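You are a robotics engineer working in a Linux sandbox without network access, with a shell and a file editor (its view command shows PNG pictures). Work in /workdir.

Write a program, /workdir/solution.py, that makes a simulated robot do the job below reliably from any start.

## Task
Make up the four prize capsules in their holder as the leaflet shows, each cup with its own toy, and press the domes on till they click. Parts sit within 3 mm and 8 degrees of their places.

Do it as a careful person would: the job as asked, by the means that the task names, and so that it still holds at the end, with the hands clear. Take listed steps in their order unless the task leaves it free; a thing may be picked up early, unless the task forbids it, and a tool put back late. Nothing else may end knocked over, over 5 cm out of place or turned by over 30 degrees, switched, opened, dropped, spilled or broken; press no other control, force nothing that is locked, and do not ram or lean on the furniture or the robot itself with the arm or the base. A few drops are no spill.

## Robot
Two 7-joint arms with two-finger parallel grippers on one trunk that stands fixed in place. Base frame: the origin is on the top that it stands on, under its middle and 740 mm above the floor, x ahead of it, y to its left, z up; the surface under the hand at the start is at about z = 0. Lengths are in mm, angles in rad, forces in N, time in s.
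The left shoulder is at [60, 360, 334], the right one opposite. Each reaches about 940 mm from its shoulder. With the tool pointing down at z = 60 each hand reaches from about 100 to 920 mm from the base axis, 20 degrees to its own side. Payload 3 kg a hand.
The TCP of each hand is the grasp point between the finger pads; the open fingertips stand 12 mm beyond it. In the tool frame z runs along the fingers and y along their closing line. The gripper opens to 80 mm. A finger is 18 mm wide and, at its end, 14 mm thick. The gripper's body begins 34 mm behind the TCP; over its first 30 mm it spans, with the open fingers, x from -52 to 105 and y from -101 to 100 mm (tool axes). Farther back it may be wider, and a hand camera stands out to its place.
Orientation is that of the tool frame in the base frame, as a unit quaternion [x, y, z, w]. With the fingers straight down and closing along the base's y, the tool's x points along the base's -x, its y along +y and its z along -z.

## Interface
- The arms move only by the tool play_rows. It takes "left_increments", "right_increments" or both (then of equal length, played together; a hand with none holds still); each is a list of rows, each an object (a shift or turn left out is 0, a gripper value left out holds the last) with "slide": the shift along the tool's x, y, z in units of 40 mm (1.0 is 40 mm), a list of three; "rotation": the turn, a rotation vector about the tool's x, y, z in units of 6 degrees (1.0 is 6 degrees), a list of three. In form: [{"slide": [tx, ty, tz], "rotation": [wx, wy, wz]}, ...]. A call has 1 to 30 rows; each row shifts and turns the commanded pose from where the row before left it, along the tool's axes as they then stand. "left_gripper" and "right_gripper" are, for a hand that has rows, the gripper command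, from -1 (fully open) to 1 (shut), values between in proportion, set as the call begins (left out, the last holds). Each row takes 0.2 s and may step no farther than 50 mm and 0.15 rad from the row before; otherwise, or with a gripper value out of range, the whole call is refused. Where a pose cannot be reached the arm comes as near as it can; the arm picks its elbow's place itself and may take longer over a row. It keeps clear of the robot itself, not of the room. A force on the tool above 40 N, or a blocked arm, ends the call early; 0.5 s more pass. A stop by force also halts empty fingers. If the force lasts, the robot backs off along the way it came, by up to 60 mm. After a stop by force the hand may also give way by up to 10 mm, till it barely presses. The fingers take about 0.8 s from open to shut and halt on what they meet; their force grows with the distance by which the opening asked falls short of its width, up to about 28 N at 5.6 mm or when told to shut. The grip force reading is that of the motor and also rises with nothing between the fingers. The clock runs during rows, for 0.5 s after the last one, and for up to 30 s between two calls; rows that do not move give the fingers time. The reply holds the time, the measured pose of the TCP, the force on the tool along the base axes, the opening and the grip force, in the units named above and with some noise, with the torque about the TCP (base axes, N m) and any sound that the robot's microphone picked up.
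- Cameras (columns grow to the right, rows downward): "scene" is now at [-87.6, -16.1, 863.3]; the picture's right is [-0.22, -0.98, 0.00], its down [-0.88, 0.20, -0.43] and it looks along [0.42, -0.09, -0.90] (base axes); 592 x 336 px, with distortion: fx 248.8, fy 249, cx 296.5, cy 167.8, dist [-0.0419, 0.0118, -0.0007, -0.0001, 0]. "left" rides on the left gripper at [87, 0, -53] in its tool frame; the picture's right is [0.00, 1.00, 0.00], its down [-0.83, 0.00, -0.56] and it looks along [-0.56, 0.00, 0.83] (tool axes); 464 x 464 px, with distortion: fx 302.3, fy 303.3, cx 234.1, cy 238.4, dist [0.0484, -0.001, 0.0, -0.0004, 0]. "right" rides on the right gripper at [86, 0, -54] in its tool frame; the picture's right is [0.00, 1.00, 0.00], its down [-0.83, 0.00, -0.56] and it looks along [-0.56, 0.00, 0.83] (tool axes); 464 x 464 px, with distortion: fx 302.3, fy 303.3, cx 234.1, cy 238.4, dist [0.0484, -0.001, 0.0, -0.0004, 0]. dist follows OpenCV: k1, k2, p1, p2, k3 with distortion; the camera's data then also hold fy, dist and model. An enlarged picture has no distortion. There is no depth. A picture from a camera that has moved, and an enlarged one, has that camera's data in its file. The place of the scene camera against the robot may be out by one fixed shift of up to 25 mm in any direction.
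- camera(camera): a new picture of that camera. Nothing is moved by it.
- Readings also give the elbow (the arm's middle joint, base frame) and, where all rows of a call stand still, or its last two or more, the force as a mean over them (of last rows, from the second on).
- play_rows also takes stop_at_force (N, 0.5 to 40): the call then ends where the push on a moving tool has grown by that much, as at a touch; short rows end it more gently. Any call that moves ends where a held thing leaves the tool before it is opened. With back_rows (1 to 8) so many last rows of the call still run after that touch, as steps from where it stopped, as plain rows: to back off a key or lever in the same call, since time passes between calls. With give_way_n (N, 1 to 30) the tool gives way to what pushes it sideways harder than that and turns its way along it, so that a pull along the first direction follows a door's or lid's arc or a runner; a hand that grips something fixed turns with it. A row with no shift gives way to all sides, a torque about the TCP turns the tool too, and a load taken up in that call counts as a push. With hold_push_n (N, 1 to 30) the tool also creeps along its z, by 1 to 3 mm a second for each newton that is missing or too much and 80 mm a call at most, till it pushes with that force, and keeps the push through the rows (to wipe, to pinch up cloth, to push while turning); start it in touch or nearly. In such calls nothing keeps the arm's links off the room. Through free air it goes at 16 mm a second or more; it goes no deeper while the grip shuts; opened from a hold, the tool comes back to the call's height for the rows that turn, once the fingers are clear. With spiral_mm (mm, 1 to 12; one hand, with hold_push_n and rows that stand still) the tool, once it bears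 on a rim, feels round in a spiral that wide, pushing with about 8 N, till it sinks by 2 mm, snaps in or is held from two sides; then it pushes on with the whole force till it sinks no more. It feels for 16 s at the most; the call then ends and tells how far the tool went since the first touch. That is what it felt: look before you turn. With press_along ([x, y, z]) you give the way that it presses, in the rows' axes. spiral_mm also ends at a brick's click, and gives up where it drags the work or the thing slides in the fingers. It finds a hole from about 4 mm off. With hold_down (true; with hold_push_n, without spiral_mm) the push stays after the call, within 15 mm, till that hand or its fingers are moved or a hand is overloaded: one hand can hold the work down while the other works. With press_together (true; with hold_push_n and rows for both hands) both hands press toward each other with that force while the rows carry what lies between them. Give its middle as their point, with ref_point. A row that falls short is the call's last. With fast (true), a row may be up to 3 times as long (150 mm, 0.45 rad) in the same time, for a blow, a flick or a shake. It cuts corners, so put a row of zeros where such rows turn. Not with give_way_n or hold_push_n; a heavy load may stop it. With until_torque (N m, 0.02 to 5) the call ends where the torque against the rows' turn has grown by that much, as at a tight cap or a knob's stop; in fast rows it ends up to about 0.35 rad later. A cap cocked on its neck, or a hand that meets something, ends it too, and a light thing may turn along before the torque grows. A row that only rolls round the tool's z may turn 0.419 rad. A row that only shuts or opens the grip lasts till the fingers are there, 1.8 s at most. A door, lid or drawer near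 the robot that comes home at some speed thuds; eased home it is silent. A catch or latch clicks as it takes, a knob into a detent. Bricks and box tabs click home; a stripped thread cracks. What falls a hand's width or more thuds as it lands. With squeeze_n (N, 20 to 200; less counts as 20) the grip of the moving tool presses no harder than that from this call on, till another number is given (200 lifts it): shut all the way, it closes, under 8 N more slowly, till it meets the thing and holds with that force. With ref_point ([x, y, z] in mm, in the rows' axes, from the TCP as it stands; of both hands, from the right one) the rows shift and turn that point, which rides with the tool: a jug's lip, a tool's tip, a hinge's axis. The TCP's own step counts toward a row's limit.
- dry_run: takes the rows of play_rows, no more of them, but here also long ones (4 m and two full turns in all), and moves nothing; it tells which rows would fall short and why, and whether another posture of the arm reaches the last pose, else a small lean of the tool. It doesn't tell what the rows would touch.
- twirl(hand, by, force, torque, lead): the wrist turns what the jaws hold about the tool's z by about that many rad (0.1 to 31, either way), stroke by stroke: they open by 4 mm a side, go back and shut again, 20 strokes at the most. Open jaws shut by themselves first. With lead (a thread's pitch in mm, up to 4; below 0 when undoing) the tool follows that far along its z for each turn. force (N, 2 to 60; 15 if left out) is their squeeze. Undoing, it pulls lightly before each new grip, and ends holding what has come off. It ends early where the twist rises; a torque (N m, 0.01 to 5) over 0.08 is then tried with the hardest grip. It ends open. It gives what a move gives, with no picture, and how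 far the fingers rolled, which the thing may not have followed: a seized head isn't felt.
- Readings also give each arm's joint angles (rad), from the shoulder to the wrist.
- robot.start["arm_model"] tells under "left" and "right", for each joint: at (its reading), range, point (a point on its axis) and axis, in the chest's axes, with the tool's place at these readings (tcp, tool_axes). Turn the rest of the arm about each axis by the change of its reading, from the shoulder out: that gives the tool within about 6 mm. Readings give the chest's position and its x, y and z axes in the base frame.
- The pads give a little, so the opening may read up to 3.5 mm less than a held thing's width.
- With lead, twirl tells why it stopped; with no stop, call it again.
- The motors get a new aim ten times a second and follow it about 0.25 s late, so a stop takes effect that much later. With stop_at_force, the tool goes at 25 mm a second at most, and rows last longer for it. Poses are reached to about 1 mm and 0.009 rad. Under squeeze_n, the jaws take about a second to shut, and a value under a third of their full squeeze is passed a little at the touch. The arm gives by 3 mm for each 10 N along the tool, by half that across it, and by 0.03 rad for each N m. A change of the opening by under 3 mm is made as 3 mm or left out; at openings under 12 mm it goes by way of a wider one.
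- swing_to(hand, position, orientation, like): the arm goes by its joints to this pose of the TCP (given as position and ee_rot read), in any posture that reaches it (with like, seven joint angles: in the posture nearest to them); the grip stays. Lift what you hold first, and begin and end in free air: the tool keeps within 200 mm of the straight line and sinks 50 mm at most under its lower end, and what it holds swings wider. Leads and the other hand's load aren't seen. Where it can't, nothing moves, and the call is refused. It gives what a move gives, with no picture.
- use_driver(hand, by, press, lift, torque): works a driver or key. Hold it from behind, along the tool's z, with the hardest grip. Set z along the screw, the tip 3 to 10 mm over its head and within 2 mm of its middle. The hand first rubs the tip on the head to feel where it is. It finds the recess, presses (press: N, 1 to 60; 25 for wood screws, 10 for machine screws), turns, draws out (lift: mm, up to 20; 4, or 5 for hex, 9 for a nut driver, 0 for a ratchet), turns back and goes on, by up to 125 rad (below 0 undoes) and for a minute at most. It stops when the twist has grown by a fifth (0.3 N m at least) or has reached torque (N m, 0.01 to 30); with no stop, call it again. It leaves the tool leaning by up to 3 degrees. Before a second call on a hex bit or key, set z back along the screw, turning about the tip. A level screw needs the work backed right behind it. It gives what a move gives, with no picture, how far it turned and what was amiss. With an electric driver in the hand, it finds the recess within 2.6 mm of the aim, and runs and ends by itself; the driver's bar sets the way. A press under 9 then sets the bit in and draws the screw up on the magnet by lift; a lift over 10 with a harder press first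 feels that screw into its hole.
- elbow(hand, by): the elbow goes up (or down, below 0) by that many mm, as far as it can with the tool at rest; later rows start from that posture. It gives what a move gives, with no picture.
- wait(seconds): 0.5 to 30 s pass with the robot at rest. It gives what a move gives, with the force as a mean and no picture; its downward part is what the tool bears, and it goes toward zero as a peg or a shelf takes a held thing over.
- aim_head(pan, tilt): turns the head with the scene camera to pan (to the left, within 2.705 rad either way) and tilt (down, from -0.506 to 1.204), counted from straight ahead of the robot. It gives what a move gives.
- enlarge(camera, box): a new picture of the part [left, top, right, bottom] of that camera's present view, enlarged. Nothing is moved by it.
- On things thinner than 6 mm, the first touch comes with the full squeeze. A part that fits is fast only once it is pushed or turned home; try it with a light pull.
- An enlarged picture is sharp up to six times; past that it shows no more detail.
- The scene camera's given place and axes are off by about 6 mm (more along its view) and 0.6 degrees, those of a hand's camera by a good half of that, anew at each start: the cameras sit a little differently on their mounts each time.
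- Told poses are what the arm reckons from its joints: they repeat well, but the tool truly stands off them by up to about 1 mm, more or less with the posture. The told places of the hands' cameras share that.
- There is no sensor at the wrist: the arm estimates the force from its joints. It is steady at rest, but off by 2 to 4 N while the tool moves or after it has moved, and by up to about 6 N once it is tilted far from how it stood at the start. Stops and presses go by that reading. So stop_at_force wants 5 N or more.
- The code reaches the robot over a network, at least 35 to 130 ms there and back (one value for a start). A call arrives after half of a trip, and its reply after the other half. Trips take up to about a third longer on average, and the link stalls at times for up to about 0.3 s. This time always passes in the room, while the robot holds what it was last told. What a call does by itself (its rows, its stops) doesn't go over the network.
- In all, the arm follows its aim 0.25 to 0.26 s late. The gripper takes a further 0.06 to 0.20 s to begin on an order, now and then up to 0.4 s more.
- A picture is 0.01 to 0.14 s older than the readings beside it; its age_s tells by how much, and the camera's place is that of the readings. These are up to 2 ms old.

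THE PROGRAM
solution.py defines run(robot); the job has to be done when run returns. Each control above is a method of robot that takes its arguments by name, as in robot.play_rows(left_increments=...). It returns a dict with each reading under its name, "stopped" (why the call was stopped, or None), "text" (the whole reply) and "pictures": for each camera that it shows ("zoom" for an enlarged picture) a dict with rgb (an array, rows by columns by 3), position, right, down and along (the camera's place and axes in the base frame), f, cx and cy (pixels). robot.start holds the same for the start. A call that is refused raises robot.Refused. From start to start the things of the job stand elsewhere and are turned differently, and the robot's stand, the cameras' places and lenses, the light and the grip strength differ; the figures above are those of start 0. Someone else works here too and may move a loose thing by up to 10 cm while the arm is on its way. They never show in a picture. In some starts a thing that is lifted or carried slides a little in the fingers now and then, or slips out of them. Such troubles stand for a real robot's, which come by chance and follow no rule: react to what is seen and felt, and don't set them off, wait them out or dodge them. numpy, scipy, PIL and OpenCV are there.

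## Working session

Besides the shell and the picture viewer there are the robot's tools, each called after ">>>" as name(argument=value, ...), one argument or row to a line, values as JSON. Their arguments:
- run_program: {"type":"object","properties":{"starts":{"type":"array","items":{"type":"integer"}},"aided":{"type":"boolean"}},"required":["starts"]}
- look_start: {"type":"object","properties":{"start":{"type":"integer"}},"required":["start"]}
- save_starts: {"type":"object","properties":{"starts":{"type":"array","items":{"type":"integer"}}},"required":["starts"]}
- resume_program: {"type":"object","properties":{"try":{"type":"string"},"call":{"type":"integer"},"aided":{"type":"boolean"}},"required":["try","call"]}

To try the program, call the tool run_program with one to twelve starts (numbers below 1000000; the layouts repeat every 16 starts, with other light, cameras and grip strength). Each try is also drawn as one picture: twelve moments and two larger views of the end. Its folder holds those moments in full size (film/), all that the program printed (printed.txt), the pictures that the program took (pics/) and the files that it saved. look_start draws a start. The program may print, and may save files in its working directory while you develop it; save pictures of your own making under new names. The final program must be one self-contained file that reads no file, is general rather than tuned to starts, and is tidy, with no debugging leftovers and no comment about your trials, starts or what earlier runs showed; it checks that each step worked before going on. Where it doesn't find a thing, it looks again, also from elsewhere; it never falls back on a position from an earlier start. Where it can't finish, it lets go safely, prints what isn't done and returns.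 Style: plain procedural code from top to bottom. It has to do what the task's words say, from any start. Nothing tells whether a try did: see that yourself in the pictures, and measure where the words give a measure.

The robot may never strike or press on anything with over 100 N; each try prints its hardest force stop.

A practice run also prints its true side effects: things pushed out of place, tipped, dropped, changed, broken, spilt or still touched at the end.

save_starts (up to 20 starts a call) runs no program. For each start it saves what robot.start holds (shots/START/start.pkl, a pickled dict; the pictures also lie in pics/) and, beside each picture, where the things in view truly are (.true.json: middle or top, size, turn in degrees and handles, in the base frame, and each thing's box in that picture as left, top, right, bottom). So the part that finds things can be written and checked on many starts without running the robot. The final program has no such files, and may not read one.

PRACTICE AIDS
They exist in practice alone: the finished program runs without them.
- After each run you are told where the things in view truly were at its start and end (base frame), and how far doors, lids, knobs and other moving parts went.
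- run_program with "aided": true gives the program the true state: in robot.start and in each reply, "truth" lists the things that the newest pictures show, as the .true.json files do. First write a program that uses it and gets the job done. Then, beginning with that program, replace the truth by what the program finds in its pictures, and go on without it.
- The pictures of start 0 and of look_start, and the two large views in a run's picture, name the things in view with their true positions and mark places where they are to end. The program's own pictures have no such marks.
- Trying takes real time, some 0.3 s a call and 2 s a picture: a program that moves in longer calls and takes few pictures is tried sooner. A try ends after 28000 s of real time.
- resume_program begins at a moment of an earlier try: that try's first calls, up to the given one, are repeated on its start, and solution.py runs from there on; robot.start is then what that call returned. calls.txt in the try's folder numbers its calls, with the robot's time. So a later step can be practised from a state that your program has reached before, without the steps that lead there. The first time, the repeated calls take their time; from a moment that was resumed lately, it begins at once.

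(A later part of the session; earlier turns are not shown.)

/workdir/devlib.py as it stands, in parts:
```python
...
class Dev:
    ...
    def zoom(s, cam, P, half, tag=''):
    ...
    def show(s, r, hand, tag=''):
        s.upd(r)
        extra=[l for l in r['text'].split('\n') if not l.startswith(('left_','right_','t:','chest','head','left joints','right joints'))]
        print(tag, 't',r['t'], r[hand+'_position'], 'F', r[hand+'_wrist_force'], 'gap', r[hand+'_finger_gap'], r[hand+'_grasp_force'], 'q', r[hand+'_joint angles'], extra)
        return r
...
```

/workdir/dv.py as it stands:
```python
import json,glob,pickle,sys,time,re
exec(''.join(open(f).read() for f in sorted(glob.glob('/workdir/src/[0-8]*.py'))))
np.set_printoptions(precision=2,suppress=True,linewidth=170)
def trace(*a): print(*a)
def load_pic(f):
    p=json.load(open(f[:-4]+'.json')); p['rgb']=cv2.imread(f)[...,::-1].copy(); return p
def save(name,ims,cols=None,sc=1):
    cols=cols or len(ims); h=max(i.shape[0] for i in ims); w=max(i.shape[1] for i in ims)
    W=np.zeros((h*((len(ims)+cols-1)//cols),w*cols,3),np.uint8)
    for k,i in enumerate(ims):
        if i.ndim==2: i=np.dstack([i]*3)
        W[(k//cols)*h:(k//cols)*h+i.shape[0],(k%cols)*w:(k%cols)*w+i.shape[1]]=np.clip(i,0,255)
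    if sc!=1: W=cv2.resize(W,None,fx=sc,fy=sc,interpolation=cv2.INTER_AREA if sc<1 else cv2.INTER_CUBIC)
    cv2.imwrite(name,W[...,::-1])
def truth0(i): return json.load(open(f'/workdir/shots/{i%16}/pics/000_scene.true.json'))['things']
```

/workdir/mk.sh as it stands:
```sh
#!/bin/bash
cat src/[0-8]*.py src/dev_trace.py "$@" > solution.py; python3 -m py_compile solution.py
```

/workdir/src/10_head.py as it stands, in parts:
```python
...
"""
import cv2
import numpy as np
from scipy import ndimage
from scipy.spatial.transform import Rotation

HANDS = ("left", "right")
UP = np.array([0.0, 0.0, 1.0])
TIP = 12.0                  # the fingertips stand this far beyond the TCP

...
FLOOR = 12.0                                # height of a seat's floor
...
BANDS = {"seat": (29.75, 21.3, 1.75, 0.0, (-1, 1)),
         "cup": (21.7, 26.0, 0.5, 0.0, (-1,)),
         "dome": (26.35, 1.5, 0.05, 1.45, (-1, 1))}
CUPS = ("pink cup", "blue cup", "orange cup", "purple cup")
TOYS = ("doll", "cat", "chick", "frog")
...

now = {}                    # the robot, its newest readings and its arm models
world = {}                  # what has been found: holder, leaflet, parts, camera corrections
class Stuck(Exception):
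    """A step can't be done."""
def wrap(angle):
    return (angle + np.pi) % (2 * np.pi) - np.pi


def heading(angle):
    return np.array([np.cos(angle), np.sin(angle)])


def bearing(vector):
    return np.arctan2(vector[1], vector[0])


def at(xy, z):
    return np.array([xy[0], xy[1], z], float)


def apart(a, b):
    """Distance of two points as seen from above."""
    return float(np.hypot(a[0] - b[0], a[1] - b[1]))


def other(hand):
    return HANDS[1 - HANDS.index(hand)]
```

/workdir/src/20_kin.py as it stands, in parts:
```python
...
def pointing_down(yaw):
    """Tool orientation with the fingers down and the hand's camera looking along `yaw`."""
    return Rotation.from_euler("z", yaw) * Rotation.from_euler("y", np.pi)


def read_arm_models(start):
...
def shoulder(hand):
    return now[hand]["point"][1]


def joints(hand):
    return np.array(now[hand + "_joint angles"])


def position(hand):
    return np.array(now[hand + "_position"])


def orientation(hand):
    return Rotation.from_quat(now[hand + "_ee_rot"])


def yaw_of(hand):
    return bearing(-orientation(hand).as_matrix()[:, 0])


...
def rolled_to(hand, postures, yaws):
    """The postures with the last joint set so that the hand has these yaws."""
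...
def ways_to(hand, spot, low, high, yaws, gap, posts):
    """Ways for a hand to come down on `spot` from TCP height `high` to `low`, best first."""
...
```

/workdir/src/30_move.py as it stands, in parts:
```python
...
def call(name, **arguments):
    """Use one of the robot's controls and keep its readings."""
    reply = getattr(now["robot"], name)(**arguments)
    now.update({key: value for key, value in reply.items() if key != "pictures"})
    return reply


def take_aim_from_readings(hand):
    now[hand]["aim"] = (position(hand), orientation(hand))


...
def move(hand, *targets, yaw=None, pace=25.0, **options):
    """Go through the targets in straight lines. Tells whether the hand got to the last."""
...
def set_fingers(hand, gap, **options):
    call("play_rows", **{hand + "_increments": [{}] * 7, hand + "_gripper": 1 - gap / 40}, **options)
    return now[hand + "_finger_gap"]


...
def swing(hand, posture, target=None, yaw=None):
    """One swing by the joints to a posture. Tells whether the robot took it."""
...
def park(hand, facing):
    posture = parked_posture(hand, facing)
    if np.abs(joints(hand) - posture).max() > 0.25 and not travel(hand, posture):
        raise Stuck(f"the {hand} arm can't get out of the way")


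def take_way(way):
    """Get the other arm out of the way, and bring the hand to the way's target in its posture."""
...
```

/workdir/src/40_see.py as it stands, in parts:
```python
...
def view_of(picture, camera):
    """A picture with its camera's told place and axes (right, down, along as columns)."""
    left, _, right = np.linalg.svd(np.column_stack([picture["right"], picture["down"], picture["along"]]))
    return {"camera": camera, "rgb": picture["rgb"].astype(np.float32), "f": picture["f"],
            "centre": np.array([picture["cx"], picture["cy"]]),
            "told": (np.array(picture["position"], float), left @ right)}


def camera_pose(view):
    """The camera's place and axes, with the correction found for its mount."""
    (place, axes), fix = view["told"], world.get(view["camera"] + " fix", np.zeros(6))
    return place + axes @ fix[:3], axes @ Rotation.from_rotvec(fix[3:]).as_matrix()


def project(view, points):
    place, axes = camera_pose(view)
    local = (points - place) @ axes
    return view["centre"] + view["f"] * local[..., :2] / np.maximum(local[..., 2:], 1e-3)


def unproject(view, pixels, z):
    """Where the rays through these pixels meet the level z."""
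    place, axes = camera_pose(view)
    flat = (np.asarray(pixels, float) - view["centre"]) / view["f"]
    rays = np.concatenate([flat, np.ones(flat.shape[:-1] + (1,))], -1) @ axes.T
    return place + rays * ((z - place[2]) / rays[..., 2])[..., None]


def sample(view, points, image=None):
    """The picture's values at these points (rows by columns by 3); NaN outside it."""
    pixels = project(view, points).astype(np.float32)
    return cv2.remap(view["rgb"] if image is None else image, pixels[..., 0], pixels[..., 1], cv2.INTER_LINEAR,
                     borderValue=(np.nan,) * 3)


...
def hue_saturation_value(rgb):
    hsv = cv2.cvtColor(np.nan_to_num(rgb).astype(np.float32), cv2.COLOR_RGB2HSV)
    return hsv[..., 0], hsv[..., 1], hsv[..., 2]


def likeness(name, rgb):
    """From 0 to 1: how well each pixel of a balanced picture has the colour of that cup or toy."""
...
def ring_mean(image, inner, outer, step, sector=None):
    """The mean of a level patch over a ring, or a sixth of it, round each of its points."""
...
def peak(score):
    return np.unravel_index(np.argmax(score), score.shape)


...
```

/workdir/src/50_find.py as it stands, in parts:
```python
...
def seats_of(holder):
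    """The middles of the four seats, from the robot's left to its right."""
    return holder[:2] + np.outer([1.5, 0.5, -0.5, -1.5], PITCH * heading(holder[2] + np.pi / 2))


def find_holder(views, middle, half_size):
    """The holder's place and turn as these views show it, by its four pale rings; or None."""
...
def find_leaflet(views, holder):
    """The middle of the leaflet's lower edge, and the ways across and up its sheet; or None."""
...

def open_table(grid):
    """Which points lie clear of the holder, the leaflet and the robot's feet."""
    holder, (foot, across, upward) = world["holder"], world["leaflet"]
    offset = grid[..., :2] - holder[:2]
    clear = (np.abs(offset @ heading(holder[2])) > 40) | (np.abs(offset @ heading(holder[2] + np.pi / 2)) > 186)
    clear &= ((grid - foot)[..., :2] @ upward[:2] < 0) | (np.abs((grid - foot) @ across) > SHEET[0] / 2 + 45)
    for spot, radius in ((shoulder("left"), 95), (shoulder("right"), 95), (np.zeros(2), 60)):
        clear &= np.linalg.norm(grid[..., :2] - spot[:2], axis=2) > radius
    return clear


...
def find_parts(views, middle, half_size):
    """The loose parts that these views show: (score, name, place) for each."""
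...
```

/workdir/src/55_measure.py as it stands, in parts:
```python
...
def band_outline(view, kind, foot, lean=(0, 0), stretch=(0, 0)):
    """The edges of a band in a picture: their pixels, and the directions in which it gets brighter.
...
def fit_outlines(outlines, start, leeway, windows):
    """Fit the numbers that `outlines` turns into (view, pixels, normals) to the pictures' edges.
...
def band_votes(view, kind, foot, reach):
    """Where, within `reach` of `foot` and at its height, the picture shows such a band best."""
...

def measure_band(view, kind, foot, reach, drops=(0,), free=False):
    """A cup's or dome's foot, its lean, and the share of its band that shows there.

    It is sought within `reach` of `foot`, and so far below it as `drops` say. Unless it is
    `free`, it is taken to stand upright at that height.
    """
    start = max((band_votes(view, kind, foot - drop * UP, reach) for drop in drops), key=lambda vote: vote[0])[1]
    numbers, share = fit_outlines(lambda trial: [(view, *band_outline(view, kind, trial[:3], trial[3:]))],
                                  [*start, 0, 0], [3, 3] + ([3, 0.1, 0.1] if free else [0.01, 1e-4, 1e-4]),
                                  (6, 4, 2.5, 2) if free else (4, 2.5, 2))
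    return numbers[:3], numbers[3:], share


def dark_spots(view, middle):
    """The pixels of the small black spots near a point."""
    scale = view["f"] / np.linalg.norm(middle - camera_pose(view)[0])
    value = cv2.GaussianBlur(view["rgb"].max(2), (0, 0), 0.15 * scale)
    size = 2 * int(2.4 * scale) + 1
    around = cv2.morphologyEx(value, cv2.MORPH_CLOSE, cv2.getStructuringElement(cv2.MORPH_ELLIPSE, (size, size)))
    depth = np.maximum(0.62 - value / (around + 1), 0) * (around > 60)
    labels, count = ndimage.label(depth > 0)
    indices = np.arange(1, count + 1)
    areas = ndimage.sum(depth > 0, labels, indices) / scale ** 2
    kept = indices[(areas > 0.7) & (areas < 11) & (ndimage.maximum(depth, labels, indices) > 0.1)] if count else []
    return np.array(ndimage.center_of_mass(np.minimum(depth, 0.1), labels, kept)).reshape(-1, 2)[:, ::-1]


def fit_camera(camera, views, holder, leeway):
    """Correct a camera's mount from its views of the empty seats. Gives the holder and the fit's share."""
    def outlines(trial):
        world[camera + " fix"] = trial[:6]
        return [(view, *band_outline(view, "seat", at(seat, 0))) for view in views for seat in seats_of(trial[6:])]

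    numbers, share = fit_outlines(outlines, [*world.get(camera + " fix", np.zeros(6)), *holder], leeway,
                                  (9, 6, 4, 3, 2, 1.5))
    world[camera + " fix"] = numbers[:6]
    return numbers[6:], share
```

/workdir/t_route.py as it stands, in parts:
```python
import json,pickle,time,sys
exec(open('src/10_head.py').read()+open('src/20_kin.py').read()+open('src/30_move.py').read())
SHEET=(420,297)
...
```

View /workdir/pics/a.png

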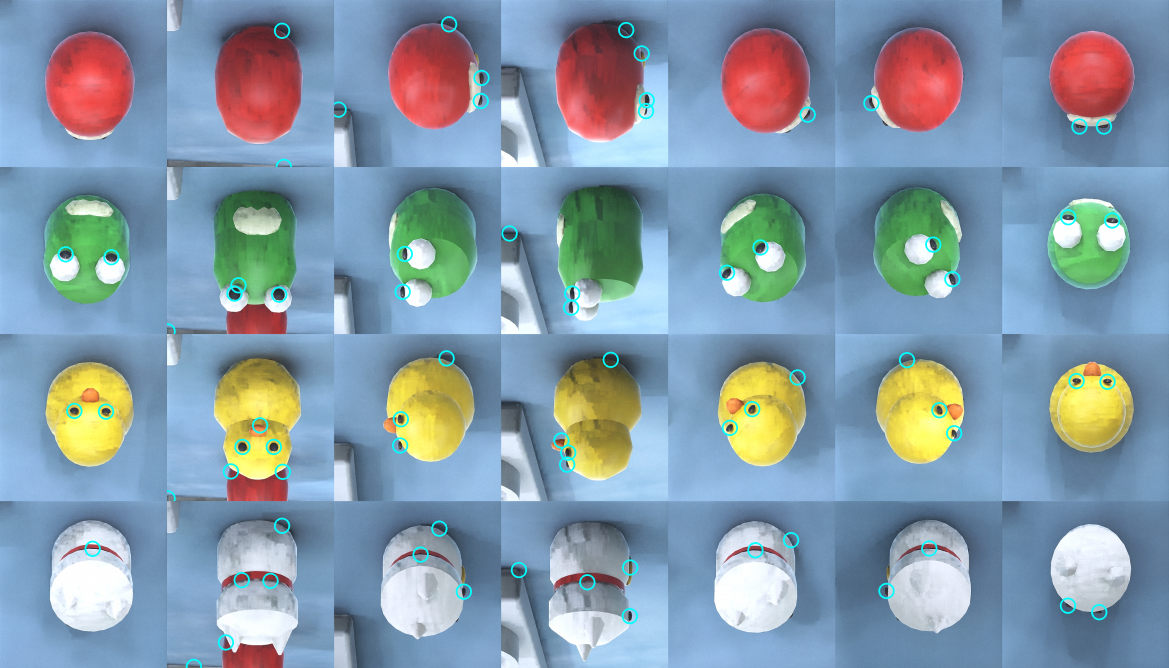

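```bash
cd /workdir && python3 - <<'E'
import re
p='src/10_head.py'; s=open(p).read()
s=s.replace('''import cv2
import numpy as np
from scipy import ndimage
''','''from itertools import permutations

import cv2
import numpy as np
from scipy import ndimage
from scipy.optimize import least_squares, linear_sum_assignment
''')
s=s.replace('''now = {}  ''','''# Each kind of part: radius, height, height of its foot in the holder, height of the TCP over its
# foot in the grip, and the fingers' opening there.
SIZES = {"cup": (26, 26, FLOOR, 24.0, 49.0), "dome": (26.5, 32, 34.0, 13.5, 48.5),
         "doll": (13, 31, 16.0, 34.5, 20.0), "cat": (12, 35, 16.0, 35.0, 21.5),
         "chick": (13, 32, 16.0, 35.0, 18.0), "frog": (13, 31, 16.0, 33.5, 23.5)}

# A toy's eyes: half their distance, their height, and how far they lie before its axis.
EYES = {"doll": (3.76, 21.5, 12.2), "cat": (4.69, 25.4, 10.3), "chick": (4.21, 26.7, 8.2), "frog": (5.94, 29.7, 7.8)}

now = {}  ''',1)
s=s.replace('''def other(hand):''','''def kind_of(name):
    return name.split()[-1]


def other(hand):''')
open(p,'w').write(s)

p='src/40_see.py'; s=open(p).read()
s=s.replace('''def camera_pose(view):''','''def note_mount(hand, picture):
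    """Keep a hand camera's data, with its place and axes in the tool's frame."""
    view, tool = view_of(picture, hand), orientation(hand).as_matrix()
    now[hand]["mount"] = dict(view, told=((view["told"][0] - position(hand)) @ tool, tool.T @ view["told"][1]))


def look(camera, point=None, width=None):
    """A new picture without distortion: all that the camera sees, or so many mm of it round a point."""
    if camera == "scene":
        view = now["head view"]
    else:
        view, tool = now[camera]["mount"], orientation(camera).as_matrix()
        view = dict(view, told=(position(camera) + tool @ view["told"][0], tool @ view["told"][1]))
    size = np.array(view["rgb"].shape[1::-1])
    middle = half = size / 2
    if point is not None:
        place, axes = camera_pose(view)
        half = half * np.clip(width * view["f"] / ((point - place) @ axes[:, 2]) / size[0], 1 / 6, 1)
        middle = np.clip(project(view, point), half, size - half)
    box = [round(edge) for edge in (*(middle - half), *(middle + half))]
    return view_of(call("enlarge", camera=camera, box=box)["pictures"]["zoom"], camera)


def camera_pose(view):''')
open(p,'w').write(s)

p='src/50_find.py'; s=open(p).read()
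s=s.replace('''def open_table(grid):''','''def read_leaflet(leaflet):
    """The cup and the toy for each seat, from the leaflet's view from above; or None."""
    foot, across, upward = leaflet
    middle, step, pitch = foot + 135 * across + 66 * upward, 0.5, 27.1
    rights, ups = np.meshgrid(np.arange(-72, 72, step), np.arange(35, -35, -step))
    patch = sample(look("scene", middle, 170), middle + rights[..., None] * across + ups[..., None] * upward)
    value = np.nan_to_num(patch).max(2)
    patch = np.nan_to_num(patch) * 215 / np.median(patch[value > np.percentile(value, 60)], 0)

    def at_the_seats(image):
        return np.array([np.roll(image, round((1.5 - seat) * pitch / step), 1) for seat in range(4)])

    row, column = peak(at_the_seats(ring_mean(np.minimum(hue_saturation_value(patch)[1], 0.4), 0, 9, step)).sum(0))
    plan = []
    for names, inner, outer in ((CUPS, 5, 8), (TOYS, 0, 3.5)):
        scores = np.array([at_the_seats(ring_mean(likeness(name, patch), inner, outer, step))[:, row, column]
                           for name in names]).T
        seats, chosen = linear_sum_assignment(scores, maximize=True)
        trace("leaflet", np.round(scores, 2).tolist())
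        if np.sort(scores[seats, chosen])[1] < 0.15:
            return None
        plan.append([names[index] for index in chosen])
    return plan


def open_table(grid):''')
open(p,'w').write(s)

p='src/55_measure.py'; s=open(p).read()
i=s.index('def measure_band'); j=s.index('def dark_spots')
s=s[:i]+'''def measure_band(view, kind, foot, reach, drops=(0,), free=(0, 0), squash=0.0):
    """A band's foot, its lean, and the share of it that shows there.

    It is sought within `reach` of `foot`, and so far below it as `drops` say. `free` gives the
    leeway of its height and of its lean, and `squash` by how much a grip has narrowed its radius.
    """
    start = max((band_votes(view, kind, foot - drop * UP, reach) for drop in drops), key=lambda vote: vote[0])[1]
    leeway = np.array([3, 3, free[0], free[1], free[1], 0.2 * bool(squash)]) + 1e-5
    numbers, share = fit_outlines(lambda trial: [(view, *band_outline(view, kind, trial[:3], trial[3:5], (0, -trial[5])))],
                                  [*start, 0, 0, squash], leeway, (6, 4, 2.5, 2))
    return numbers[:3], numbers[3:], share


'''+s[j:]
i=s.index('def fit_camera')
s=s[:i]+'''def find_face(view, toy, foot, reach):
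    """A toy's foot, within `reach` of `foot`, and the way it faces; None if its eyes don't show."""
    half, height, ahead = EYES[toy]
    spots = unproject(view, dark_spots(view, foot + height * UP), foot[2] + height)[:, :2]
    best = (1.0, None)
    for right_eye, left_eye in permutations(spots, 2):
        face = bearing(left_eye - right_eye) - np.pi / 2
        middle = (left_eye + right_eye) / 2 - ahead * heading(face)
        doubt = np.hypot((apart(left_eye, right_eye) / 2 / half - 1) / 0.15, apart(middle, foot) / reach)
        if doubt < best[0]:
            best = (doubt, (at(middle, foot[2]), wrap(face)))
    return best[1]


def fit_camera(camera, views, holder, leeway):
    """Correct a camera's mount from its views of the empty seats. Gives the holder and the fit's share."""
    def rims(trial):
        world[camera + " fix"] = trial[:6]
        return np.array([project(view, at(seat, BANDS["seat"][1])) for view in views for seat in seats_of(trial[6:])])

    def outlines(trial):
        world[camera + " fix"] = trial[:6]
        return [(view, *band_outline(view, "seat", at(seat, 0))) for view in views for seat in seats_of(trial[6:])]

    start = np.append(world.get(camera + " fix", np.zeros(6)), holder)
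    votes = [(view, *band_votes(view, "seat", at(seat, 0), 12)) for view in views for seat in seats_of(holder)]
    pixels = np.array([project(view, foot + BANDS["seat"][1] * UP) for view, _, foot in votes])
    clear = np.array([vote for _, vote, _ in votes]) > 0.25
    trace("votes", np.round([vote for _, vote, _ in votes], 2))
    start = least_squares(lambda trial: np.append((rims(trial) - pixels)[clear], (trial - start) / leeway),
                          start, x_scale=leeway, loss="soft_l1").x
    numbers, share = fit_outlines(outlines, start, leeway, (4, 3, 2, 1.5))
    world[camera + " fix"] = numbers[:6]
    return numbers[6:], share
'''
open(p,'w').write(s)
E
cat > t_cal.py <<'E'
from dv import *
L=pickle.load(open('runs/005_start14/log.pkl','rb'))
for h in HANDS:
    VV=[view_of(l['pic'],h) for l in L if l['cam']==h]
    H=find_holder(VV[:1],(340,-20),(60,200)); t0=time.time()
    H,sh=fit_camera(h,VV[3:6],H,[5]*3+[.006]*3+[10,10,.05]); print(h,H*[1,1,57],sh,world[h+' fix']*[1,1,1,57,57,57],time.time()-t0); np.save(f'fix2_{h}.npy',world[h+' fix'])
L=pickle.load(open('runs/008_start14/log.pkl','rb'))
TR={'doll':(403,150,90),'frog':(402,149,-94),'chick':(401,150,-91),'cat':(399,150,79)}
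for toy,(x,y,yaw) in TR.items():
    for l in L:
        if not l['tag'].startswith(toy): continue
        v=view_of(l['pic'],'left'); r=find_face(v,toy,np.array([x,y,0.]),8); c=camera_pose(v)[0]-[x,y,25]
        print(toy,round(np.degrees(wrap(bearing(c)-np.radians(yaw-90)))),round(np.degrees(np.arctan2(np.hypot(*c[:2]),c[2]))), r and (r[0][:2]-[x,y],round(np.degrees(wrap(r[1]-np.radians(yaw-90))),1)))
for i in range(8):
    world.clear()
    V=[view_of(load_pic(f),'scene') for f in sorted(glob.glob(f'runs/011_start{i}/pics/*zoom.png'))]
    H=find_holder(V,(340,0),(160,520)); lf=find_leaflet(V,H)
    l=[t for t in truth0(i) if t['name']=='capsule leaflet'][0]
    look=lambda c,p,w: min(V,key=lambda v:np.abs(project(v,p)-[296,168]).max())
    print(i,read_leaflet(lf))
    m=min(V,key=lambda v:np.abs(project(v,at(H,20))-[296,168]).max())
    H2,sh=fit_camera('scene',V,H,[20]*3+[1e-4]*3+[.01,.01,.02]); print('   ',camera_pose(m)[0]-m['told'][0],sh)
E
python3 t_cal.py
```

```text
holder (np.float32(25.422571), array([335.5, -29. ,   0. ]))
votes [0.75 0.69 0.69 0.12 0.23 0.66 0.72 0.74 0.42 0.7  0.71 0.41]
left [340.37 -28.9    0.22] 0.9287856071964018 [-0.31  1.46  7.54 -0.18 -0.02  0.03] 0.16782021522521973
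holder (np.float32(31.027473), array([343., -29.,   0.]))
votes [0.78 0.87 0.94 0.29 0.36 0.96 0.91 0.91 0.47 0.92 0.94 0.47]
right [340.33 -30.14   0.01] 0.9127948534667619 [-0.69 -3.77 -1.05 -0.04 -0.14 -0.16] 0.14781856536865234
doll 179 32 None
doll 180 71 None
doll 92 32 (array([1.32, 0.85]), np.float64(1.1))
doll 91 70 (array([ 1.24, -0.41]), np.float64(3.3))
doll 135 32 None
doll -121 31 None
doll 174 5 (array([1.25, 1.2 ]), np.float64(-0.2))
frog 3 31 (array([2.06, 1.06]), np.float64(-0.2))
frog 3 70 (array([2.55, 1.8 ]), np.float64(-0.2))
frog -85 32 (array([1.13, 1.27]), np.float64(0.3))
frog -86 70 (array([0.98, 0.21]), np.float64(0.3))
frog -42 32 (array([1.43, 1.18]), np.float64(-0.1))
frog 63 31 (array([1.31, 1.77]), np.float64(0.2))
frog -8 5 (array([0.9 , 1.52]), np.float64(0.2))
chick 0 31 (array([1.67, 0.9 ]), np.float64(-0.3))
chick 0 70 (array([1.76, 1.63]), np.float64(-0.2))
chick -89 32 (array([1.19, 0.76]), np.float64(-1.5))
chick -89 70 None
chick -44 32 (array([1.63, 0.47]), np.float64(-0.7))
chick 61 31 (array([1.33, 1.42]), np.float64(0.8))
chick -2 5 (array([1.15, 0.89]), np.float64(-0.0))
cat -170 30 None
cat -169 70 None
cat 100 32 None
cat 100 70 None
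cat 145 31 None
cat -109 31 None
cat -176 4 (array([1.18, 1.09]), np.float64(-0.1))
holder (np.float32(32.558365), array([290.5, -69. ,   0. ]))
leaflet width 435.61364687780895Traceback (most recent call last):
  File "/workdir/t_cal.py", line 20, in <module>
    print(i,read_leaflet(lf))
            ~~~~~~~~~~~~^^^^
  File "<string>", line 594, in read_leaflet
  File "<string>", line 438, in look
KeyError: 'head view'
```

```bash
cd /workdir && cat > t_cal.py <<'E'
from dv import *
import dv
dv.trace=lambda *a: print(*a) if a[0]=='leaflet' else None
for i in range(8):
    world.clear()
    V=[view_of(load_pic(f),'scene') for f in sorted(glob.glob(f'runs/011_start{i}/pics/*zoom.png'))]
    H=find_holder(V,(340,0),(160,520)); lf=find_leaflet(V,H)
    dv.look=lambda c,p,w: min(V,key=lambda v:np.abs(project(v,p)-[296,168]).max())
    print(i,read_leaflet(lf))
    m=min(V,key=lambda v:np.abs(project(v,at(H,20))-[296,168]).max())
    H2,sh=fit_camera('scene',V,H,[20]*3+[1e-4]*3+[.01,.01,.02]); print('   ',camera_pose(m)[0]-m['told'][0],sh)
E
python3 t_cal.py
```

```text
leaflet [[0.6000000238418579, 0.0, 0.0, 0.0], [-0.0, 0.25, 0.0, 0.0], [0.0, 0.0, 1.0, 0.0], [0.0, 0.0, 0.0, 0.10000000149011612]]
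leaflet [[1.0, 0.0, -0.0, -0.0], [-0.0, 0.5, 0.0, 0.0], [-0.0, 0.0, 1.0, 0.0], [-0.0, 0.07000000029802322, -0.0, 0.20000000298023224]]
0 [['pink cup', 'blue cup', 'orange cup', 'purple cup'], ['doll', 'cat', 'chick', 'frog']]
    [ 1.85 -0.93 -5.08] 0.4774305555555556
leaflet [[0.550000011920929, 0.0, -0.0, 0.0], [0.0, 0.25999999046325684, 0.0, -0.0], [0.0, -0.0, 1.0, -0.0], [-0.0, 0.0, 0.0, 0.09000000357627869]]
leaflet [[1.0, -0.0, -0.0, 0.0], [-0.0, 0.44999998807907104, 0.0, -0.0], [-0.0, -0.0, 1.0, -0.0], [-0.0, 0.03999999910593033, -0.0, 0.2199999988079071]]
1 [['pink cup', 'blue cup', 'orange cup', 'purple cup'], ['doll', 'cat', 'chick', 'frog']]
    [ 2.73 -1.66 -7.15] 0.5789930555555556
leaflet [[0.1899999976158142, 0.0, 0.0, 0.0], [-0.0, 0.11999999731779099, 0.0, 0.0], [-0.0, 0.0, 0.3700000047683716, 0.0], [0.0, 0.0, 0.0, 0.03999999910593033]]
2 None
    [-2.9  -0.49  6.61] 0.5190972222222222
leaflet [[0.5099999904632568, 0.0, 0.0, 0.0], [0.0, 0.2199999988079071, -0.0, 0.0], [0.0, -0.0, 1.0, 0.0], [0.0, 0.0, 0.0, 0.10999999940395355]]
leaflet [[1.0, -0.0, -0.0, 0.0], [-0.0, 0.25999999046325684, -0.0, -0.0], [0.0, -0.0, 0.9900000095367432, -0.0], [0.0, 0.05000000074505806, -0.0, 0.11999999731779099]]
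3 [['pink cup', 'blue cup', 'orange cup', 'purple cup'], ['doll', 'cat', 'chick', 'frog']]
    [ 1.43 -0.64 -2.35] 0.5164930555555556
leaflet [[0.3100000023841858, -0.0, 0.0, -0.0], [-0.0, 0.27000001072883606, 0.0, 0.0], [-0.0, -0.0, 0.9900000095367432, 0.0], [0.0, 0.0, 0.0, 0.07000000029802322]]
leaflet [[1.0, -0.0, -0.0, 0.0], [0.0, 0.3199999928474426, 0.0, -0.0], [-0.0, -0.0, 0.9900000095367432, -0.0], [0.0, 0.019999999552965164, 0.0, 0.1599999964237213]]
4 [['pink cup', 'blue cup', 'orange cup', 'purple cup'], ['doll', 'cat', 'chick', 'frog']]
    [ 2.64 -1.45 -5.83] 0.4852430555555556
leaflet [[0.0, 0.0, 0.0, 0.0], [0.10999999940395355, 0.0, 0.0, -0.0], [0.0, 0.10000000149011612, -0.0, 0.0], [0.0, 0.0, 0.6899999976158142, 0.0]]
5 None
    [ 3.11 -2.13 -5.97] 0.5859375
leaflet [[0.0, 0.0, 0.0, 0.0], [0.0, 0.0, 0.0, 0.0], [0.0, 0.0, 0.0, 0.0], [0.0, 0.0, 0.0, 0.0]]
6 None
    [  8.15   2.72 -15.68] 0.5850694444444444
leaflet [[0.0, 0.0, 0.0, 0.0], [0.0, 0.0, 0.0, 0.0], [0.0, 0.0, 0.0, 0.0], [0.0, 0.0, 0.0, 0.0]]
7 None
    [ 3.62 -1.47 -7.65] 0.4930555555555556
```

```bash
cd /workdir && python3 - <<'E'
from dv import *
import dv
dv.trace=lambda *a: None
ims=[]
for i in (0,1,3,4):
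    world.clear()
    V=[view_of(load_pic(f),'scene') for f in sorted(glob.glob(f'runs/011_start{i}/pics/*zoom.png'))]
    H=find_holder(V,(340,0),(160,520)); foot,across,upward=find_leaflet(V,H)
    middle, step, pitch = foot + 135 * across + 66 * upward, 0.25, 27.1
    v=min(V,key=lambda v:np.abs(project(v,middle)-[296,168]).max())
    rights, ups = np.meshgrid(np.arange(-72, 72, step), np.arange(20, -20, -step))
    patch = sample(v, middle + rights[..., None] * across + ups[..., None] * upward)
    value = np.nan_to_num(patch).max(2)
    patch = np.nan_to_num(patch) * 215 / np.median(patch[value > np.percentile(value, 60)], 0)
    ims+=[patch,255*np.dstack([likeness(n,patch) for n in('pink cup','purple cup','blue cup')])]
save('pics/a.png',ims,2)
E
```

```text
(no output)
```

View /workdir/pics/a.png

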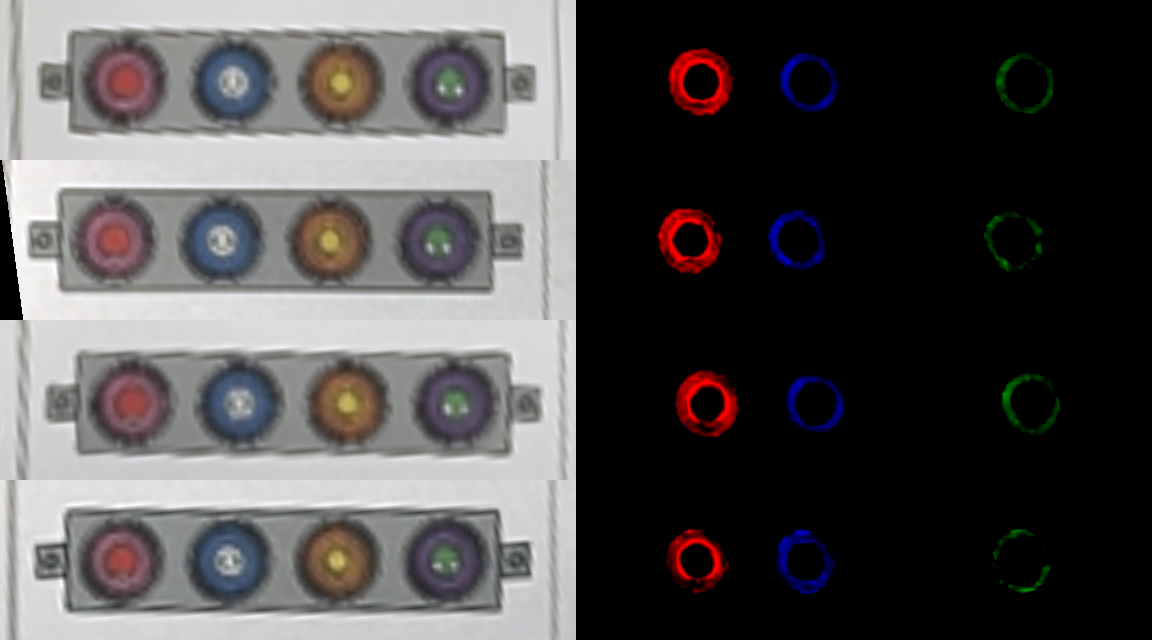

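```bash
cd /workdir && python3 - <<'E'
p='src/50_find.py'; s=open(p).read()
s=s.replace("patch = np.nan_to_num(patch) * 215 / np.median(patch[value > np.percentile(value, 60)], 0)","patch = 300 * (np.nan_to_num(patch) / np.median(patch[value > np.percentile(value, 60)], 0)) ** 1.7")
s=s.replace("((CUPS, 5, 8), (TOYS, 0, 3.5))","((CUPS, 5, 7.5), (TOYS, 0, 3))")
s=s.replace('trace("leaflet", np.round(scores, 2).tolist())','trace("leaflet", scores[seats, chosen], np.sort(scores, None)[-5])')
open(p,'w').write(s)
E
cat > src/60_survey.py <<'E'


# ---------------------------------------------------------------- getting to know the table

def posts_around(spot):
    """All loose parts and seats but those at `spot`, as upright cylinders."""
    posts = [(*place, *SIZES[kind_of(name)][:2]) for name, place in world["loose"]]
    posts += [(*seat, 32 if top < 40 else 27, top) for seat, top in zip(seats_of(world["holder"]), world["tops"])]
    return [post for post in posts if apart(post, spot) > 20]


def skyline():
    """What a travelling hand has to pass over."""
    if "holder" not in world:
        return [(0, 0, 1e4, 280)]
    return [(0, 0, 1e4, 36)] + [(*seat, 36, top) for seat, top in zip(seats_of(world["holder"]), world["tops"])]


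def clear_the_view():
    """Lift both hands and park them at their own sides."""
    for hand in sorted(HANDS, key=lambda hand: position(hand)[2]):
        park(hand, -0.38 * np.sign(shoulder(hand)[1]))


def head_views():
    """The whole table from the head, and its six parts enlarged."""
    return [look("scene")] + [look("scene", np.array([x, y, 0]), 560) for x in (450, 150) for y in (480, -480, 0)]


def note_parts(found):
    """Keep the loose parts that were seen clearly."""
    for score, name, place in found:
        if score > 0.55 and name not in world["placed"]:
            world["loose"] = [(known, spot) for known, spot in world["loose"]
                              if apart(spot, place) > 22 and (known != name or name == "dome")] + [(name, place)]


def forget(spot):
    world["loose"] = [(name, place) for name, place in world["loose"] if apart(place, spot) > 22]


def survey():
    """Find the holder and read the leaflet. Gives the head camera's views."""
    for pan, tilt in ((0, 1.1), (0.3, 1.0), (-0.3, 1.0), (0, 1.2)):
        call("aim_head", pan=pan, tilt=tilt)
        now["head view"] = view_of(call("camera", camera="scene")["pictures"]["scene"], "scene")
        views = head_views()
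        holder = find_holder(views, (340, 0), (180, 540))
        leaflet = holder is not None and find_leaflet(views, holder)
        plan = leaflet and read_leaflet(leaflet)
        if plan:
            world.update(holder=holder, leaflet=leaflet, cups=plan[0], toys=plan[1])
            return views
    raise Stuck("the holder and its leaflet can't be made out")


def calibrate(hand):
    """Correct the hand's camera by views of the empty holder from three sides. Gives the holder."""
    holder = world["holder"]
    ways = ways_to(hand, holder[:2], 100, 220, holder[2] + np.radians([0, -70, 70]), 80, [])
    families = [[way for way in ways if np.allclose(way["posture"][:6], first["posture"][:6])] for first in ways]
    for family in sorted(families, key=lambda family: sum(way["cost"] - 20 for way in family))[:6]:
        way = min(family, key=lambda way: abs(way["yaw"] - holder[2]))
        found = find_holder([look(hand)], holder[:2], (90, 220)) if take_way(way) else None
        if found is None or not move(hand, at(found, 100)):
            continue
        views = []
        for way in sorted(family, key=lambda way: way["yaw"]):
            if swing(hand, rolled_to(hand, [joints(hand)], way["yaw"])[0], at(found, 100), way["yaw"]):
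                views.append(look(hand))
        found, share = fit_camera(hand, views, found, np.array([4, 4, 7, 0.006, 0.006, 0.006, 10, 10, 0.05]))
        trace("calibrated", hand, len(views), found, share, world[hand + " fix"] * [1, 1, 1, 57, 57, 57])
        if len(views) > 1 and share > 0.6:
            return found
        del world[hand + " fix"]
    raise Stuck(f"the {hand} hand's camera can't make out the holder")


def settle_cameras(views):
    """Calibrate the hands' cameras, and bring the head camera's views in line with theirs."""
    for hand in sorted(HANDS, key=lambda hand: -apart(shoulder(hand), world["holder"])):
        holder = calibrate(hand)
        world["scene fix"] = np.zeros(6)
        shift = holder - find_holder(views, holder[:2], (90, 220))
        world["scene fix"][:3] = at(shift, 0) @ views[0]["told"][1]
        fit_camera("scene", views[1:], holder, np.array([20, 20, 20, 1e-4, 1e-4, 1e-4, 0.01, 0.01, 0.02]))
        trace("scene fix", camera_pose(views[0])[0] - views[0]["told"][0])
        world.update(holder=holder, leaflet=find_leaflet(views, holder) or world["leaflet"])


def search_by_hand(enough):
    """Look down on one part of the table after another, behind the shoulders first, till `enough` is found."""
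    spots = [shoulder(hand)[:2] + [ahead, aside * np.sign(shoulder(hand)[1])]
             for ahead, aside in ((170, 200), (170, -190), (370, 90), (-20, 270), (370, -230)) for hand in HANDS[::-1]]
    for spot in spots:
        if enough():
            return
        ways = [way for hand in HANDS for way in ways_to(hand, spot, 240, 240, TURNS[::2], 80, [])]
        for way in sorted(ways, key=lambda way: way["cost"] + 0.5 * abs(wrap(way["yaw"] - bearing(spot))))[:3]:
            if take_way(way):
                found = find_parts([look(way["hand"])], spot, (240, 240))
                trace("searched", spot, found)
                note_parts(found)
                break


def whereabouts(name):
    """Where loose parts of that name lie. If none is known, all cameras look for one."""
    def known():
        return [place for loose, place in world["loose"] if loose == name]

    if not known():
        clear_the_view()
        note_parts(find_parts(head_views(), (310, 0), (320, 760)))
        search_by_hand(known)
    if not known():
        raise Stuck(f"the {name} can't be found")
    return known()
E
cat > src/70_handle.py <<'E'


# ---------------------------------------------------------------- handling a part
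# A part is a dict: its name, its seat's number, the place of its foot, and for a toy the way it faces.

def seat_foot(part):
    return at(seats_of(world["holder"])[part["seat"]], SIZES[kind_of(part["name"])][2])


def hover_height(part):
    """The TCP's height from which a hand looks at the part and comes down on it."""
    return part["foot"][2] + SIZES[kind_of(part["name"])][3] + 46


def carry_plans(part, tried):
    """Pairs of ways, to the part and on to its seat, best first. No pair has a yaw near those `tried`.

    A toy's two yaws differ by the turn that it needs, and best show its face to the camera.
    """
    _, _, level, grip, width = SIZES[kind_of(part["name"])]
    foot, seat, front = part["foot"], seat_foot(part), world["holder"][2]
    onward = front if part["face"] is None else part["face"] + np.pi
    plans = []
    for hand in HANDS:
        picks = ways_to(hand, foot[:2], foot[2] + grip, hover_height(part), onward + TURNS, width + 20,
                        posts_around(foot))
        drops = ways_to(hand, seat[:2], level + grip, max(*world["tops"], 36) + grip + 10, front + TURNS, width + 10,
                        posts_around(seat))
        for pick in picks:
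            aside = abs(wrap(pick["yaw"] - onward))
            fitting = [drop for drop in drops if part["face"] is None
                       or abs(wrap(pick["yaw"] - onward - drop["yaw"] + front)) < 0.01]
            if fitting and all(abs(wrap(pick["yaw"] - yaw)) > 1.5 for yaw in tried):
                costs = (np.array([drop["cost"] + 0.3 * abs(wrap(drop["yaw"] - front)) for drop in fitting])
                         + 0.25 * np.abs([drop["posture"] - pick["posture"] for drop in fitting]).max(1))
                cost = (pick["cost"] + costs.min() + 0.25 * np.abs(pick["posture"] - joints(hand)).max()
                        + 0.5 * (position(other(hand))[2] < 300)
                        + (part["face"] is not None) * (0.8 * min(aside, 1) + 2.5 * (aside > 0.9)))
                plans.append((cost, pick, fitting[costs.argmin()]))
    return [plan[1:] for plan in sorted(plans, key=lambda plan: plan[0])]


def measure(hand, part, reach, level=False):
    """Look closely within `reach` of the part's place. Tells whether it was measured there.

    With `level`, a cup's or dome's height is measured too.
    """
    kind, foot = kind_of(part["name"]), part["foot"]
    if kind in TOYS:
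        view = look(hand, foot + EYES[kind][1] * UP, 36 + 2 * reach)
        found = find_face(view, kind, foot, reach)
        if found:
            part["foot"], part["face"] = found
        trace_part("face", part, found is not None)
        return found is not None
    view = look(hand, foot + BANDS[kind][1] * UP, 62 + 2 * reach)
    found, _, share = measure_band(view, kind, foot, reach, free=(2 * level, 0))
    if share > 0.5:
        part["foot"] = found
    trace_part("band", part, share)
    return share > 0.5


def sight(hand, part):
    """From above, find the part on the table anew, and its neighbours. Tells whether it is about there."""
    name, view = part["name"], look(hand)
    found = find_parts([view], part["foot"][:2], (150, 150))
    trace("sight", [(n, round(float(s), 2), p.round()) for s, n, p in found if s > 0.35])
    forget(part["foot"])
    note_parts([sighting for sighting in found if sighting[1] != "dome"])
    if name == "dome":
        spot, _, share = measure_band(view, "dome", at(part["foot"], 0), 35)
        trace("dome", spot, share)
        note_parts([(share + 0.15, name, spot[:2])])
    spots = [place for loose, place in world["loose"] if loose == name and apart(place, part["foot"]) < 150
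             and (name != "dome" or apart(place, part["foot"]) < 50)]
    if spots and apart(spots[0], part["foot"]) > 7:
        part.update(foot=at(spots[0], 0), face=None)
    return bool(spots)


def come_over(part):
    """Bring a hand over the part, ready to grip it. Gives its two ways, or None if the part is gone."""
    tried = []
    for _ in range(8):
        plans = carry_plans(part, tried if part["face"] is None else [])
        blind = not plans
        for pick, drop in (plans or carry_plans(part, []))[:40:4]:
            if take_way(pick):
                break
        else:
            raise Stuck(f"no arm can get to the {part['name']}")
        hand, planned = pick["hand"], part["face"]
        if part["foot"][2] < 6 and not sight(hand, part):
            return None
        if apart(part["foot"], pick["target"]) > 25:
            tried = []
            continue
        measured = measure(hand, part, 9)
        if part["name"] not in TOYS:
            return (pick, drop) if measured else None
        if part["face"] is None and blind:
            return pick, drop
        if planned is not None and part["face"] is not None and abs(wrap(part["face"] - planned)) < 0.2:
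            return dict(pick, yaw=pick["yaw"] + wrap(part["face"] - planned)), drop
        tried.append(pick["yaw"])
    return None


def holds(hand, part):
    return abs(now[hand + "_finger_gap"] - SIZES[kind_of(part["name"])][4]) < 4.5


def in_hand(hand, part):
    """The part's foot in the tool's frame, and how its face is turned against the hand."""
    turn = None if part["face"] is None else wrap(part["face"] - yaw_of(hand))
    return orientation(hand).inv().apply(part["foot"] - position(hand)), turn


def follow(hand, part, hold):
    """Set the part's place from the hand that holds it."""
    part["foot"] = position(hand) + orientation(hand).apply(hold[0])
    part["face"] = None if hold[1] is None else wrap(yaw_of(hand) + hold[1])


def rise(hand, height):
    for _ in range(3):
        if move(hand, at(now[hand]["aim"][0], height), pace=12):
            return


def take_up(part, way):
    """Grip the part and lift it. Gives its hold in the hand, or None."""
    hand, (_, _, _, grip, width) = way["hand"], SIZES[kind_of(part["name"])]
    level, top = part["foot"][2], hover_height(part)
    set_fingers(hand, width + 20)
    there = (move(hand, at(part["foot"], top), yaw=way["yaw"])
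             and move(hand, at(part["foot"], level + grip), pace=12, stop_at_force=10))
    there = there and (measure(hand, part, 5, level=True) or part["name"] in TOYS)
    if there and apart(part["foot"], position(hand)) < 3:
        set_fingers(hand, 0, squeeze_n=20)
        trace("gripped", now[hand + "_finger_gap"], position(hand))
        if holds(hand, part):
            forget(part["foot"])
            offset, turn = in_hand(hand, part)
            now[hand]["load"] = grip
            rise(hand, top)
            return offset * [1, 0, 1], turn
        set_fingers(hand, width + 20)
    part["foot"][2] = level
    rise(hand, top)
    return None


def line_up(hand, hold, goal, yaw, within):
    """Bring the held part's foot to `goal`. The arm follows no tiny step, so it comes at it anew in short hops."""
    target = goal - pointing_down(yaw).apply(hold[0])
    move(hand, target, yaw=yaw, pace=8, stop_at_force=10)
    for hop in range(14):
        miss = at(goal - position(hand) - orientation(hand).apply(hold[0]), 0)
        trace("line up", miss[:2], position(hand)[2] - target[2])
        if np.linalg.norm(miss) < within * (1 + hop / 14) or now["stopped"]:
            break
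        target = target + 0.3 * miss
        move(hand, target + at(2 * heading(2.4 * hop), 4), target, pace=5)
    return not now["stopped"]


def push(hand):
    return now[hand + "_wrist_force"][2]


def press(hand, travel, most):
    """Press down in small steps till a click, or with `most` newtons, and ease off. Tells whether it clicked."""
    snaps, unloaded, start = now["snaps"], push(hand), now[hand]["aim"][0]
    for depth in np.arange(1.5, travel + most / 3, 1.5):
        going = move(hand, start - depth * UP)
        trace("press", position(hand), push(hand) - unloaded, now["snaps"] - snaps, now[hand + "_finger_gap"])
        if now["snaps"] > snaps or push(hand) - unloaded > most or not going:
            break
    aim = now[hand]["aim"][0]
    if position(hand)[2] - aim[2] > 2:
        move(hand, at(aim, position(hand)[2] - 1))
    return now["snaps"] > snaps


def set_down(hand, part, hold):
    """From over its seat, put the held part in its place and let go."""
    kind, goal = kind_of(part["name"]), seat_foot(part)
    _, height, level, grip, width = SIZES[kind]
    ready = {"cup": 25.0, "dome": 42.0}.get(kind, 42.0)
    follow(hand, part, hold)
    if kind == "dome":
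        line_up(hand, hold, at(goal, 54), yaw_of(hand), 5)
        follow(hand, part, hold)
    view = look(hand, (at(goal, 25) + part["foot"] + 15 * UP) / 2, 110)
    under, _, share = measure_band(view, *(("seat", at(goal, 0)) if kind == "cup" else ("cup", at(goal, FLOOR))), 4)
    trace("under", under - goal, share)
    yaw = yaw_of(hand)
    if kind in TOYS:
        before = dict(part)
        if measure(hand, part, 5):
            hold = in_hand(hand, part)
            trace("held", part["foot"] - before["foot"], before["face"] and np.degrees(wrap(part["face"] - before["face"])))
        if hold[1] is not None:
            yaw = world["holder"][2] + np.pi - hold[1]
    else:
        view = look(hand, part["foot"] + BANDS[kind][1] * UP, 70)
        squash = max(0.01, ({"cup": 50.6, "dome": 51.5}[kind] - now[hand + "_finger_gap"]) / 2)
        for free in ((3, 0.1), (3, 0), (0, 0)):
            found, lean, share = measure_band(view, kind, part["foot"], 4, free=free, squash=squash)
            trace("held", free, squash, orientation(hand).inv().apply(found - part["foot"]), lean * [57, 57, 1], share)
        part["foot"] = found
        hold = in_hand(hand, part)
    trace_part("over", part, 0)
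    clicked = False
    if line_up(hand, hold, at(under, ready), yaw, 0.3 if kind == "dome" else 0.6):
        aim = now[hand]["aim"][0]
        if kind == "dome":
            move(hand, aim - (ready - level - 3) * UP, pace=5)
            clicked = press(hand, 3, 30)
        else:
            move(hand, aim - (ready - level - 0.3) * UP if kind == "cup" else at(aim, 38 + TIP + 1.5), pace=6, stop_at_force=8)
        trace("down", position(hand), now["stopped"], push(hand))
    follow(hand, part, hold)
    part["foot"][2] = level
    set_fingers(hand, width + 12)
    now[hand]["load"] = 0.0
    world["tops"][part["seat"]] = level + height
    rise(hand, hover_height(part))
    return clicked
E
cat > src/80_job.py <<'E'


# ---------------------------------------------------------------- the job

def sits_right(hand, part):
    """Whether a cup or toy, as the hand's camera shows it, is in its place."""
    kind, goal = kind_of(part["name"]), seat_foot(part)
    if apart(part["foot"], goal) > 12 or not measure(hand, part, 6):
        return False
    ring, _, share = measure_band(look(hand, at(goal, 25), 75), "seat", at(goal, 0), 3)
    askew = abs(wrap(part["face"] - world["holder"][2] - np.pi)) if kind in TOYS else 0
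    trace("sits", part["name"], part["foot"] - ring, share, np.degrees(askew))
    return share > 0.3 and apart(part["foot"], ring) < 1.2 and askew < np.radians(4)


def put_in(name, seat):
    """Fetch a part and put it in its place, over again till it sits right."""
    part = None
    for _ in range(8):
        if part is None:
            spot = min(whereabouts(name), key=lambda place: apart(place, seats_of(world["holder"])[seat]))
            part = {"name": name, "seat": seat, "foot": at(spot, 0), "face": None}
        trace("=====", name, seat, part["foot"])
        ways = come_over(part)
        if not ways:
            forget(part["foot"])
            part = None
            continue
        hand = ways[0]["hand"]
        if name != "dome" and sits_right(hand, part):
            return
        hold = take_up(part, ways[0])
        if not hold:
            continue
        arrived = take_way(ways[1])
        if not holds(hand, part) or not arrived:
            follow(hand, part, hold)
            trace_part("LOST", part, (arrived, now["stopped"], now[hand + "_finger_gap"]))
            set_fingers(hand, 70)
            now[hand]["load"] = 0.0
            look(hand)
            trace_part("LOST", part, 0)
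            part = None
            continue
        clicked = set_down(hand, part, hold)
        if name == "dome":
            view = look(hand, seat_foot(part), 75)
            trace("capsule", clicked, measure_band(view, "dome", seat_foot(part), 4), measure_band(view, "seat", at(seat_foot(part), 0), 3),
                  find_face(view, world["toys"][seat], at(seat_foot(part), 16), 8))
            trace_seat(seat)
            return
        if sits_right(hand, part):
            return
    raise Stuck(f"the {name} doesn't get into its place")


def run(robot):
    now.update(robot.start, robot=robot, snaps=0)
    world.update(loose=[], placed=[], tops=[BANDS["seat"][1]] * 4)
    read_arm_models(robot.start)
    for hand in HANDS:
        take_aim_from_readings(hand)
        note_mount(hand, robot.start["pictures"][hand])
        rise(hand, 390)
    try:
        clear_the_view()
        views = survey()
        settle_cameras(views)
        note_parts(find_parts(views, (310, 0), (320, 760)))
        search_by_hand(lambda: len(world["loose"]) >= 12)
        trace("loose", world["loose"])
        for names in (world["cups"], world["toys"], ["dome"] * 4):
            for seat, name in enumerate(names):
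                put_in(name, seat)
                world["placed"] += [name] * (name != "dome")
        clear_the_view()
    except Stuck as reason:
        print("Not done:", reason)
E
python3 - <<'E'
p='/workdir/src/10_head.py'; s=open(p).read()
s=s.replace('''TIP = 12.0  ''','''TURNS = np.radians(np.arange(-180, 180, 15))
TIP = 12.0  ''',1)
open(p,'w').write(s)
E
cat > src/dev_trace.py <<'E'


np.set_printoptions(precision=2, suppress=True, linewidth=200, legacy="1.25")
LOG = open("trace.txt", "w")


def trace(*a):
    print(f"[{now.get('t', 0):.0f}]", *[round(float(x), 2) if isinstance(x, (float, np.floating)) else x for x in a], file=LOG, flush=True)


def true_of(name, foot):
    words = name.split()
    things = [t for t in now.get("truth", []) if all(w in t["name"] for w in words)]
    return min(things, key=lambda t: apart(t["centre"], foot), default=None)


def trace_part(tag, part, extra):
    t = true_of(part["name"], part["foot"])
    more = ""
    if t:
        more = f"| err {part['foot'] - at(t['centre'], t['foot_top_z'][0])} tilt {t['tilt']}"
        if part["face"] is not None:
            more += f" yaw err {np.degrees(wrap(part['face'] - np.radians(t['yaw'] - 90))):.1f}"
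    trace(tag, part["name"], part["foot"], part["face"] and round(np.degrees(part["face"]), 1), extra, more)


def trace_seat(seat):
    spot = seats_of(world["holder"])[seat]
    trace("TRUE", [(t["name"].split()[-1], np.array(t["centre"]) - at(spot, 0), t["yaw"], t["tilt"]) for t in now.get("truth", []) if apart(t["centre"], spot) < 25])
E
./mk.sh
```

```text
(no output)
```

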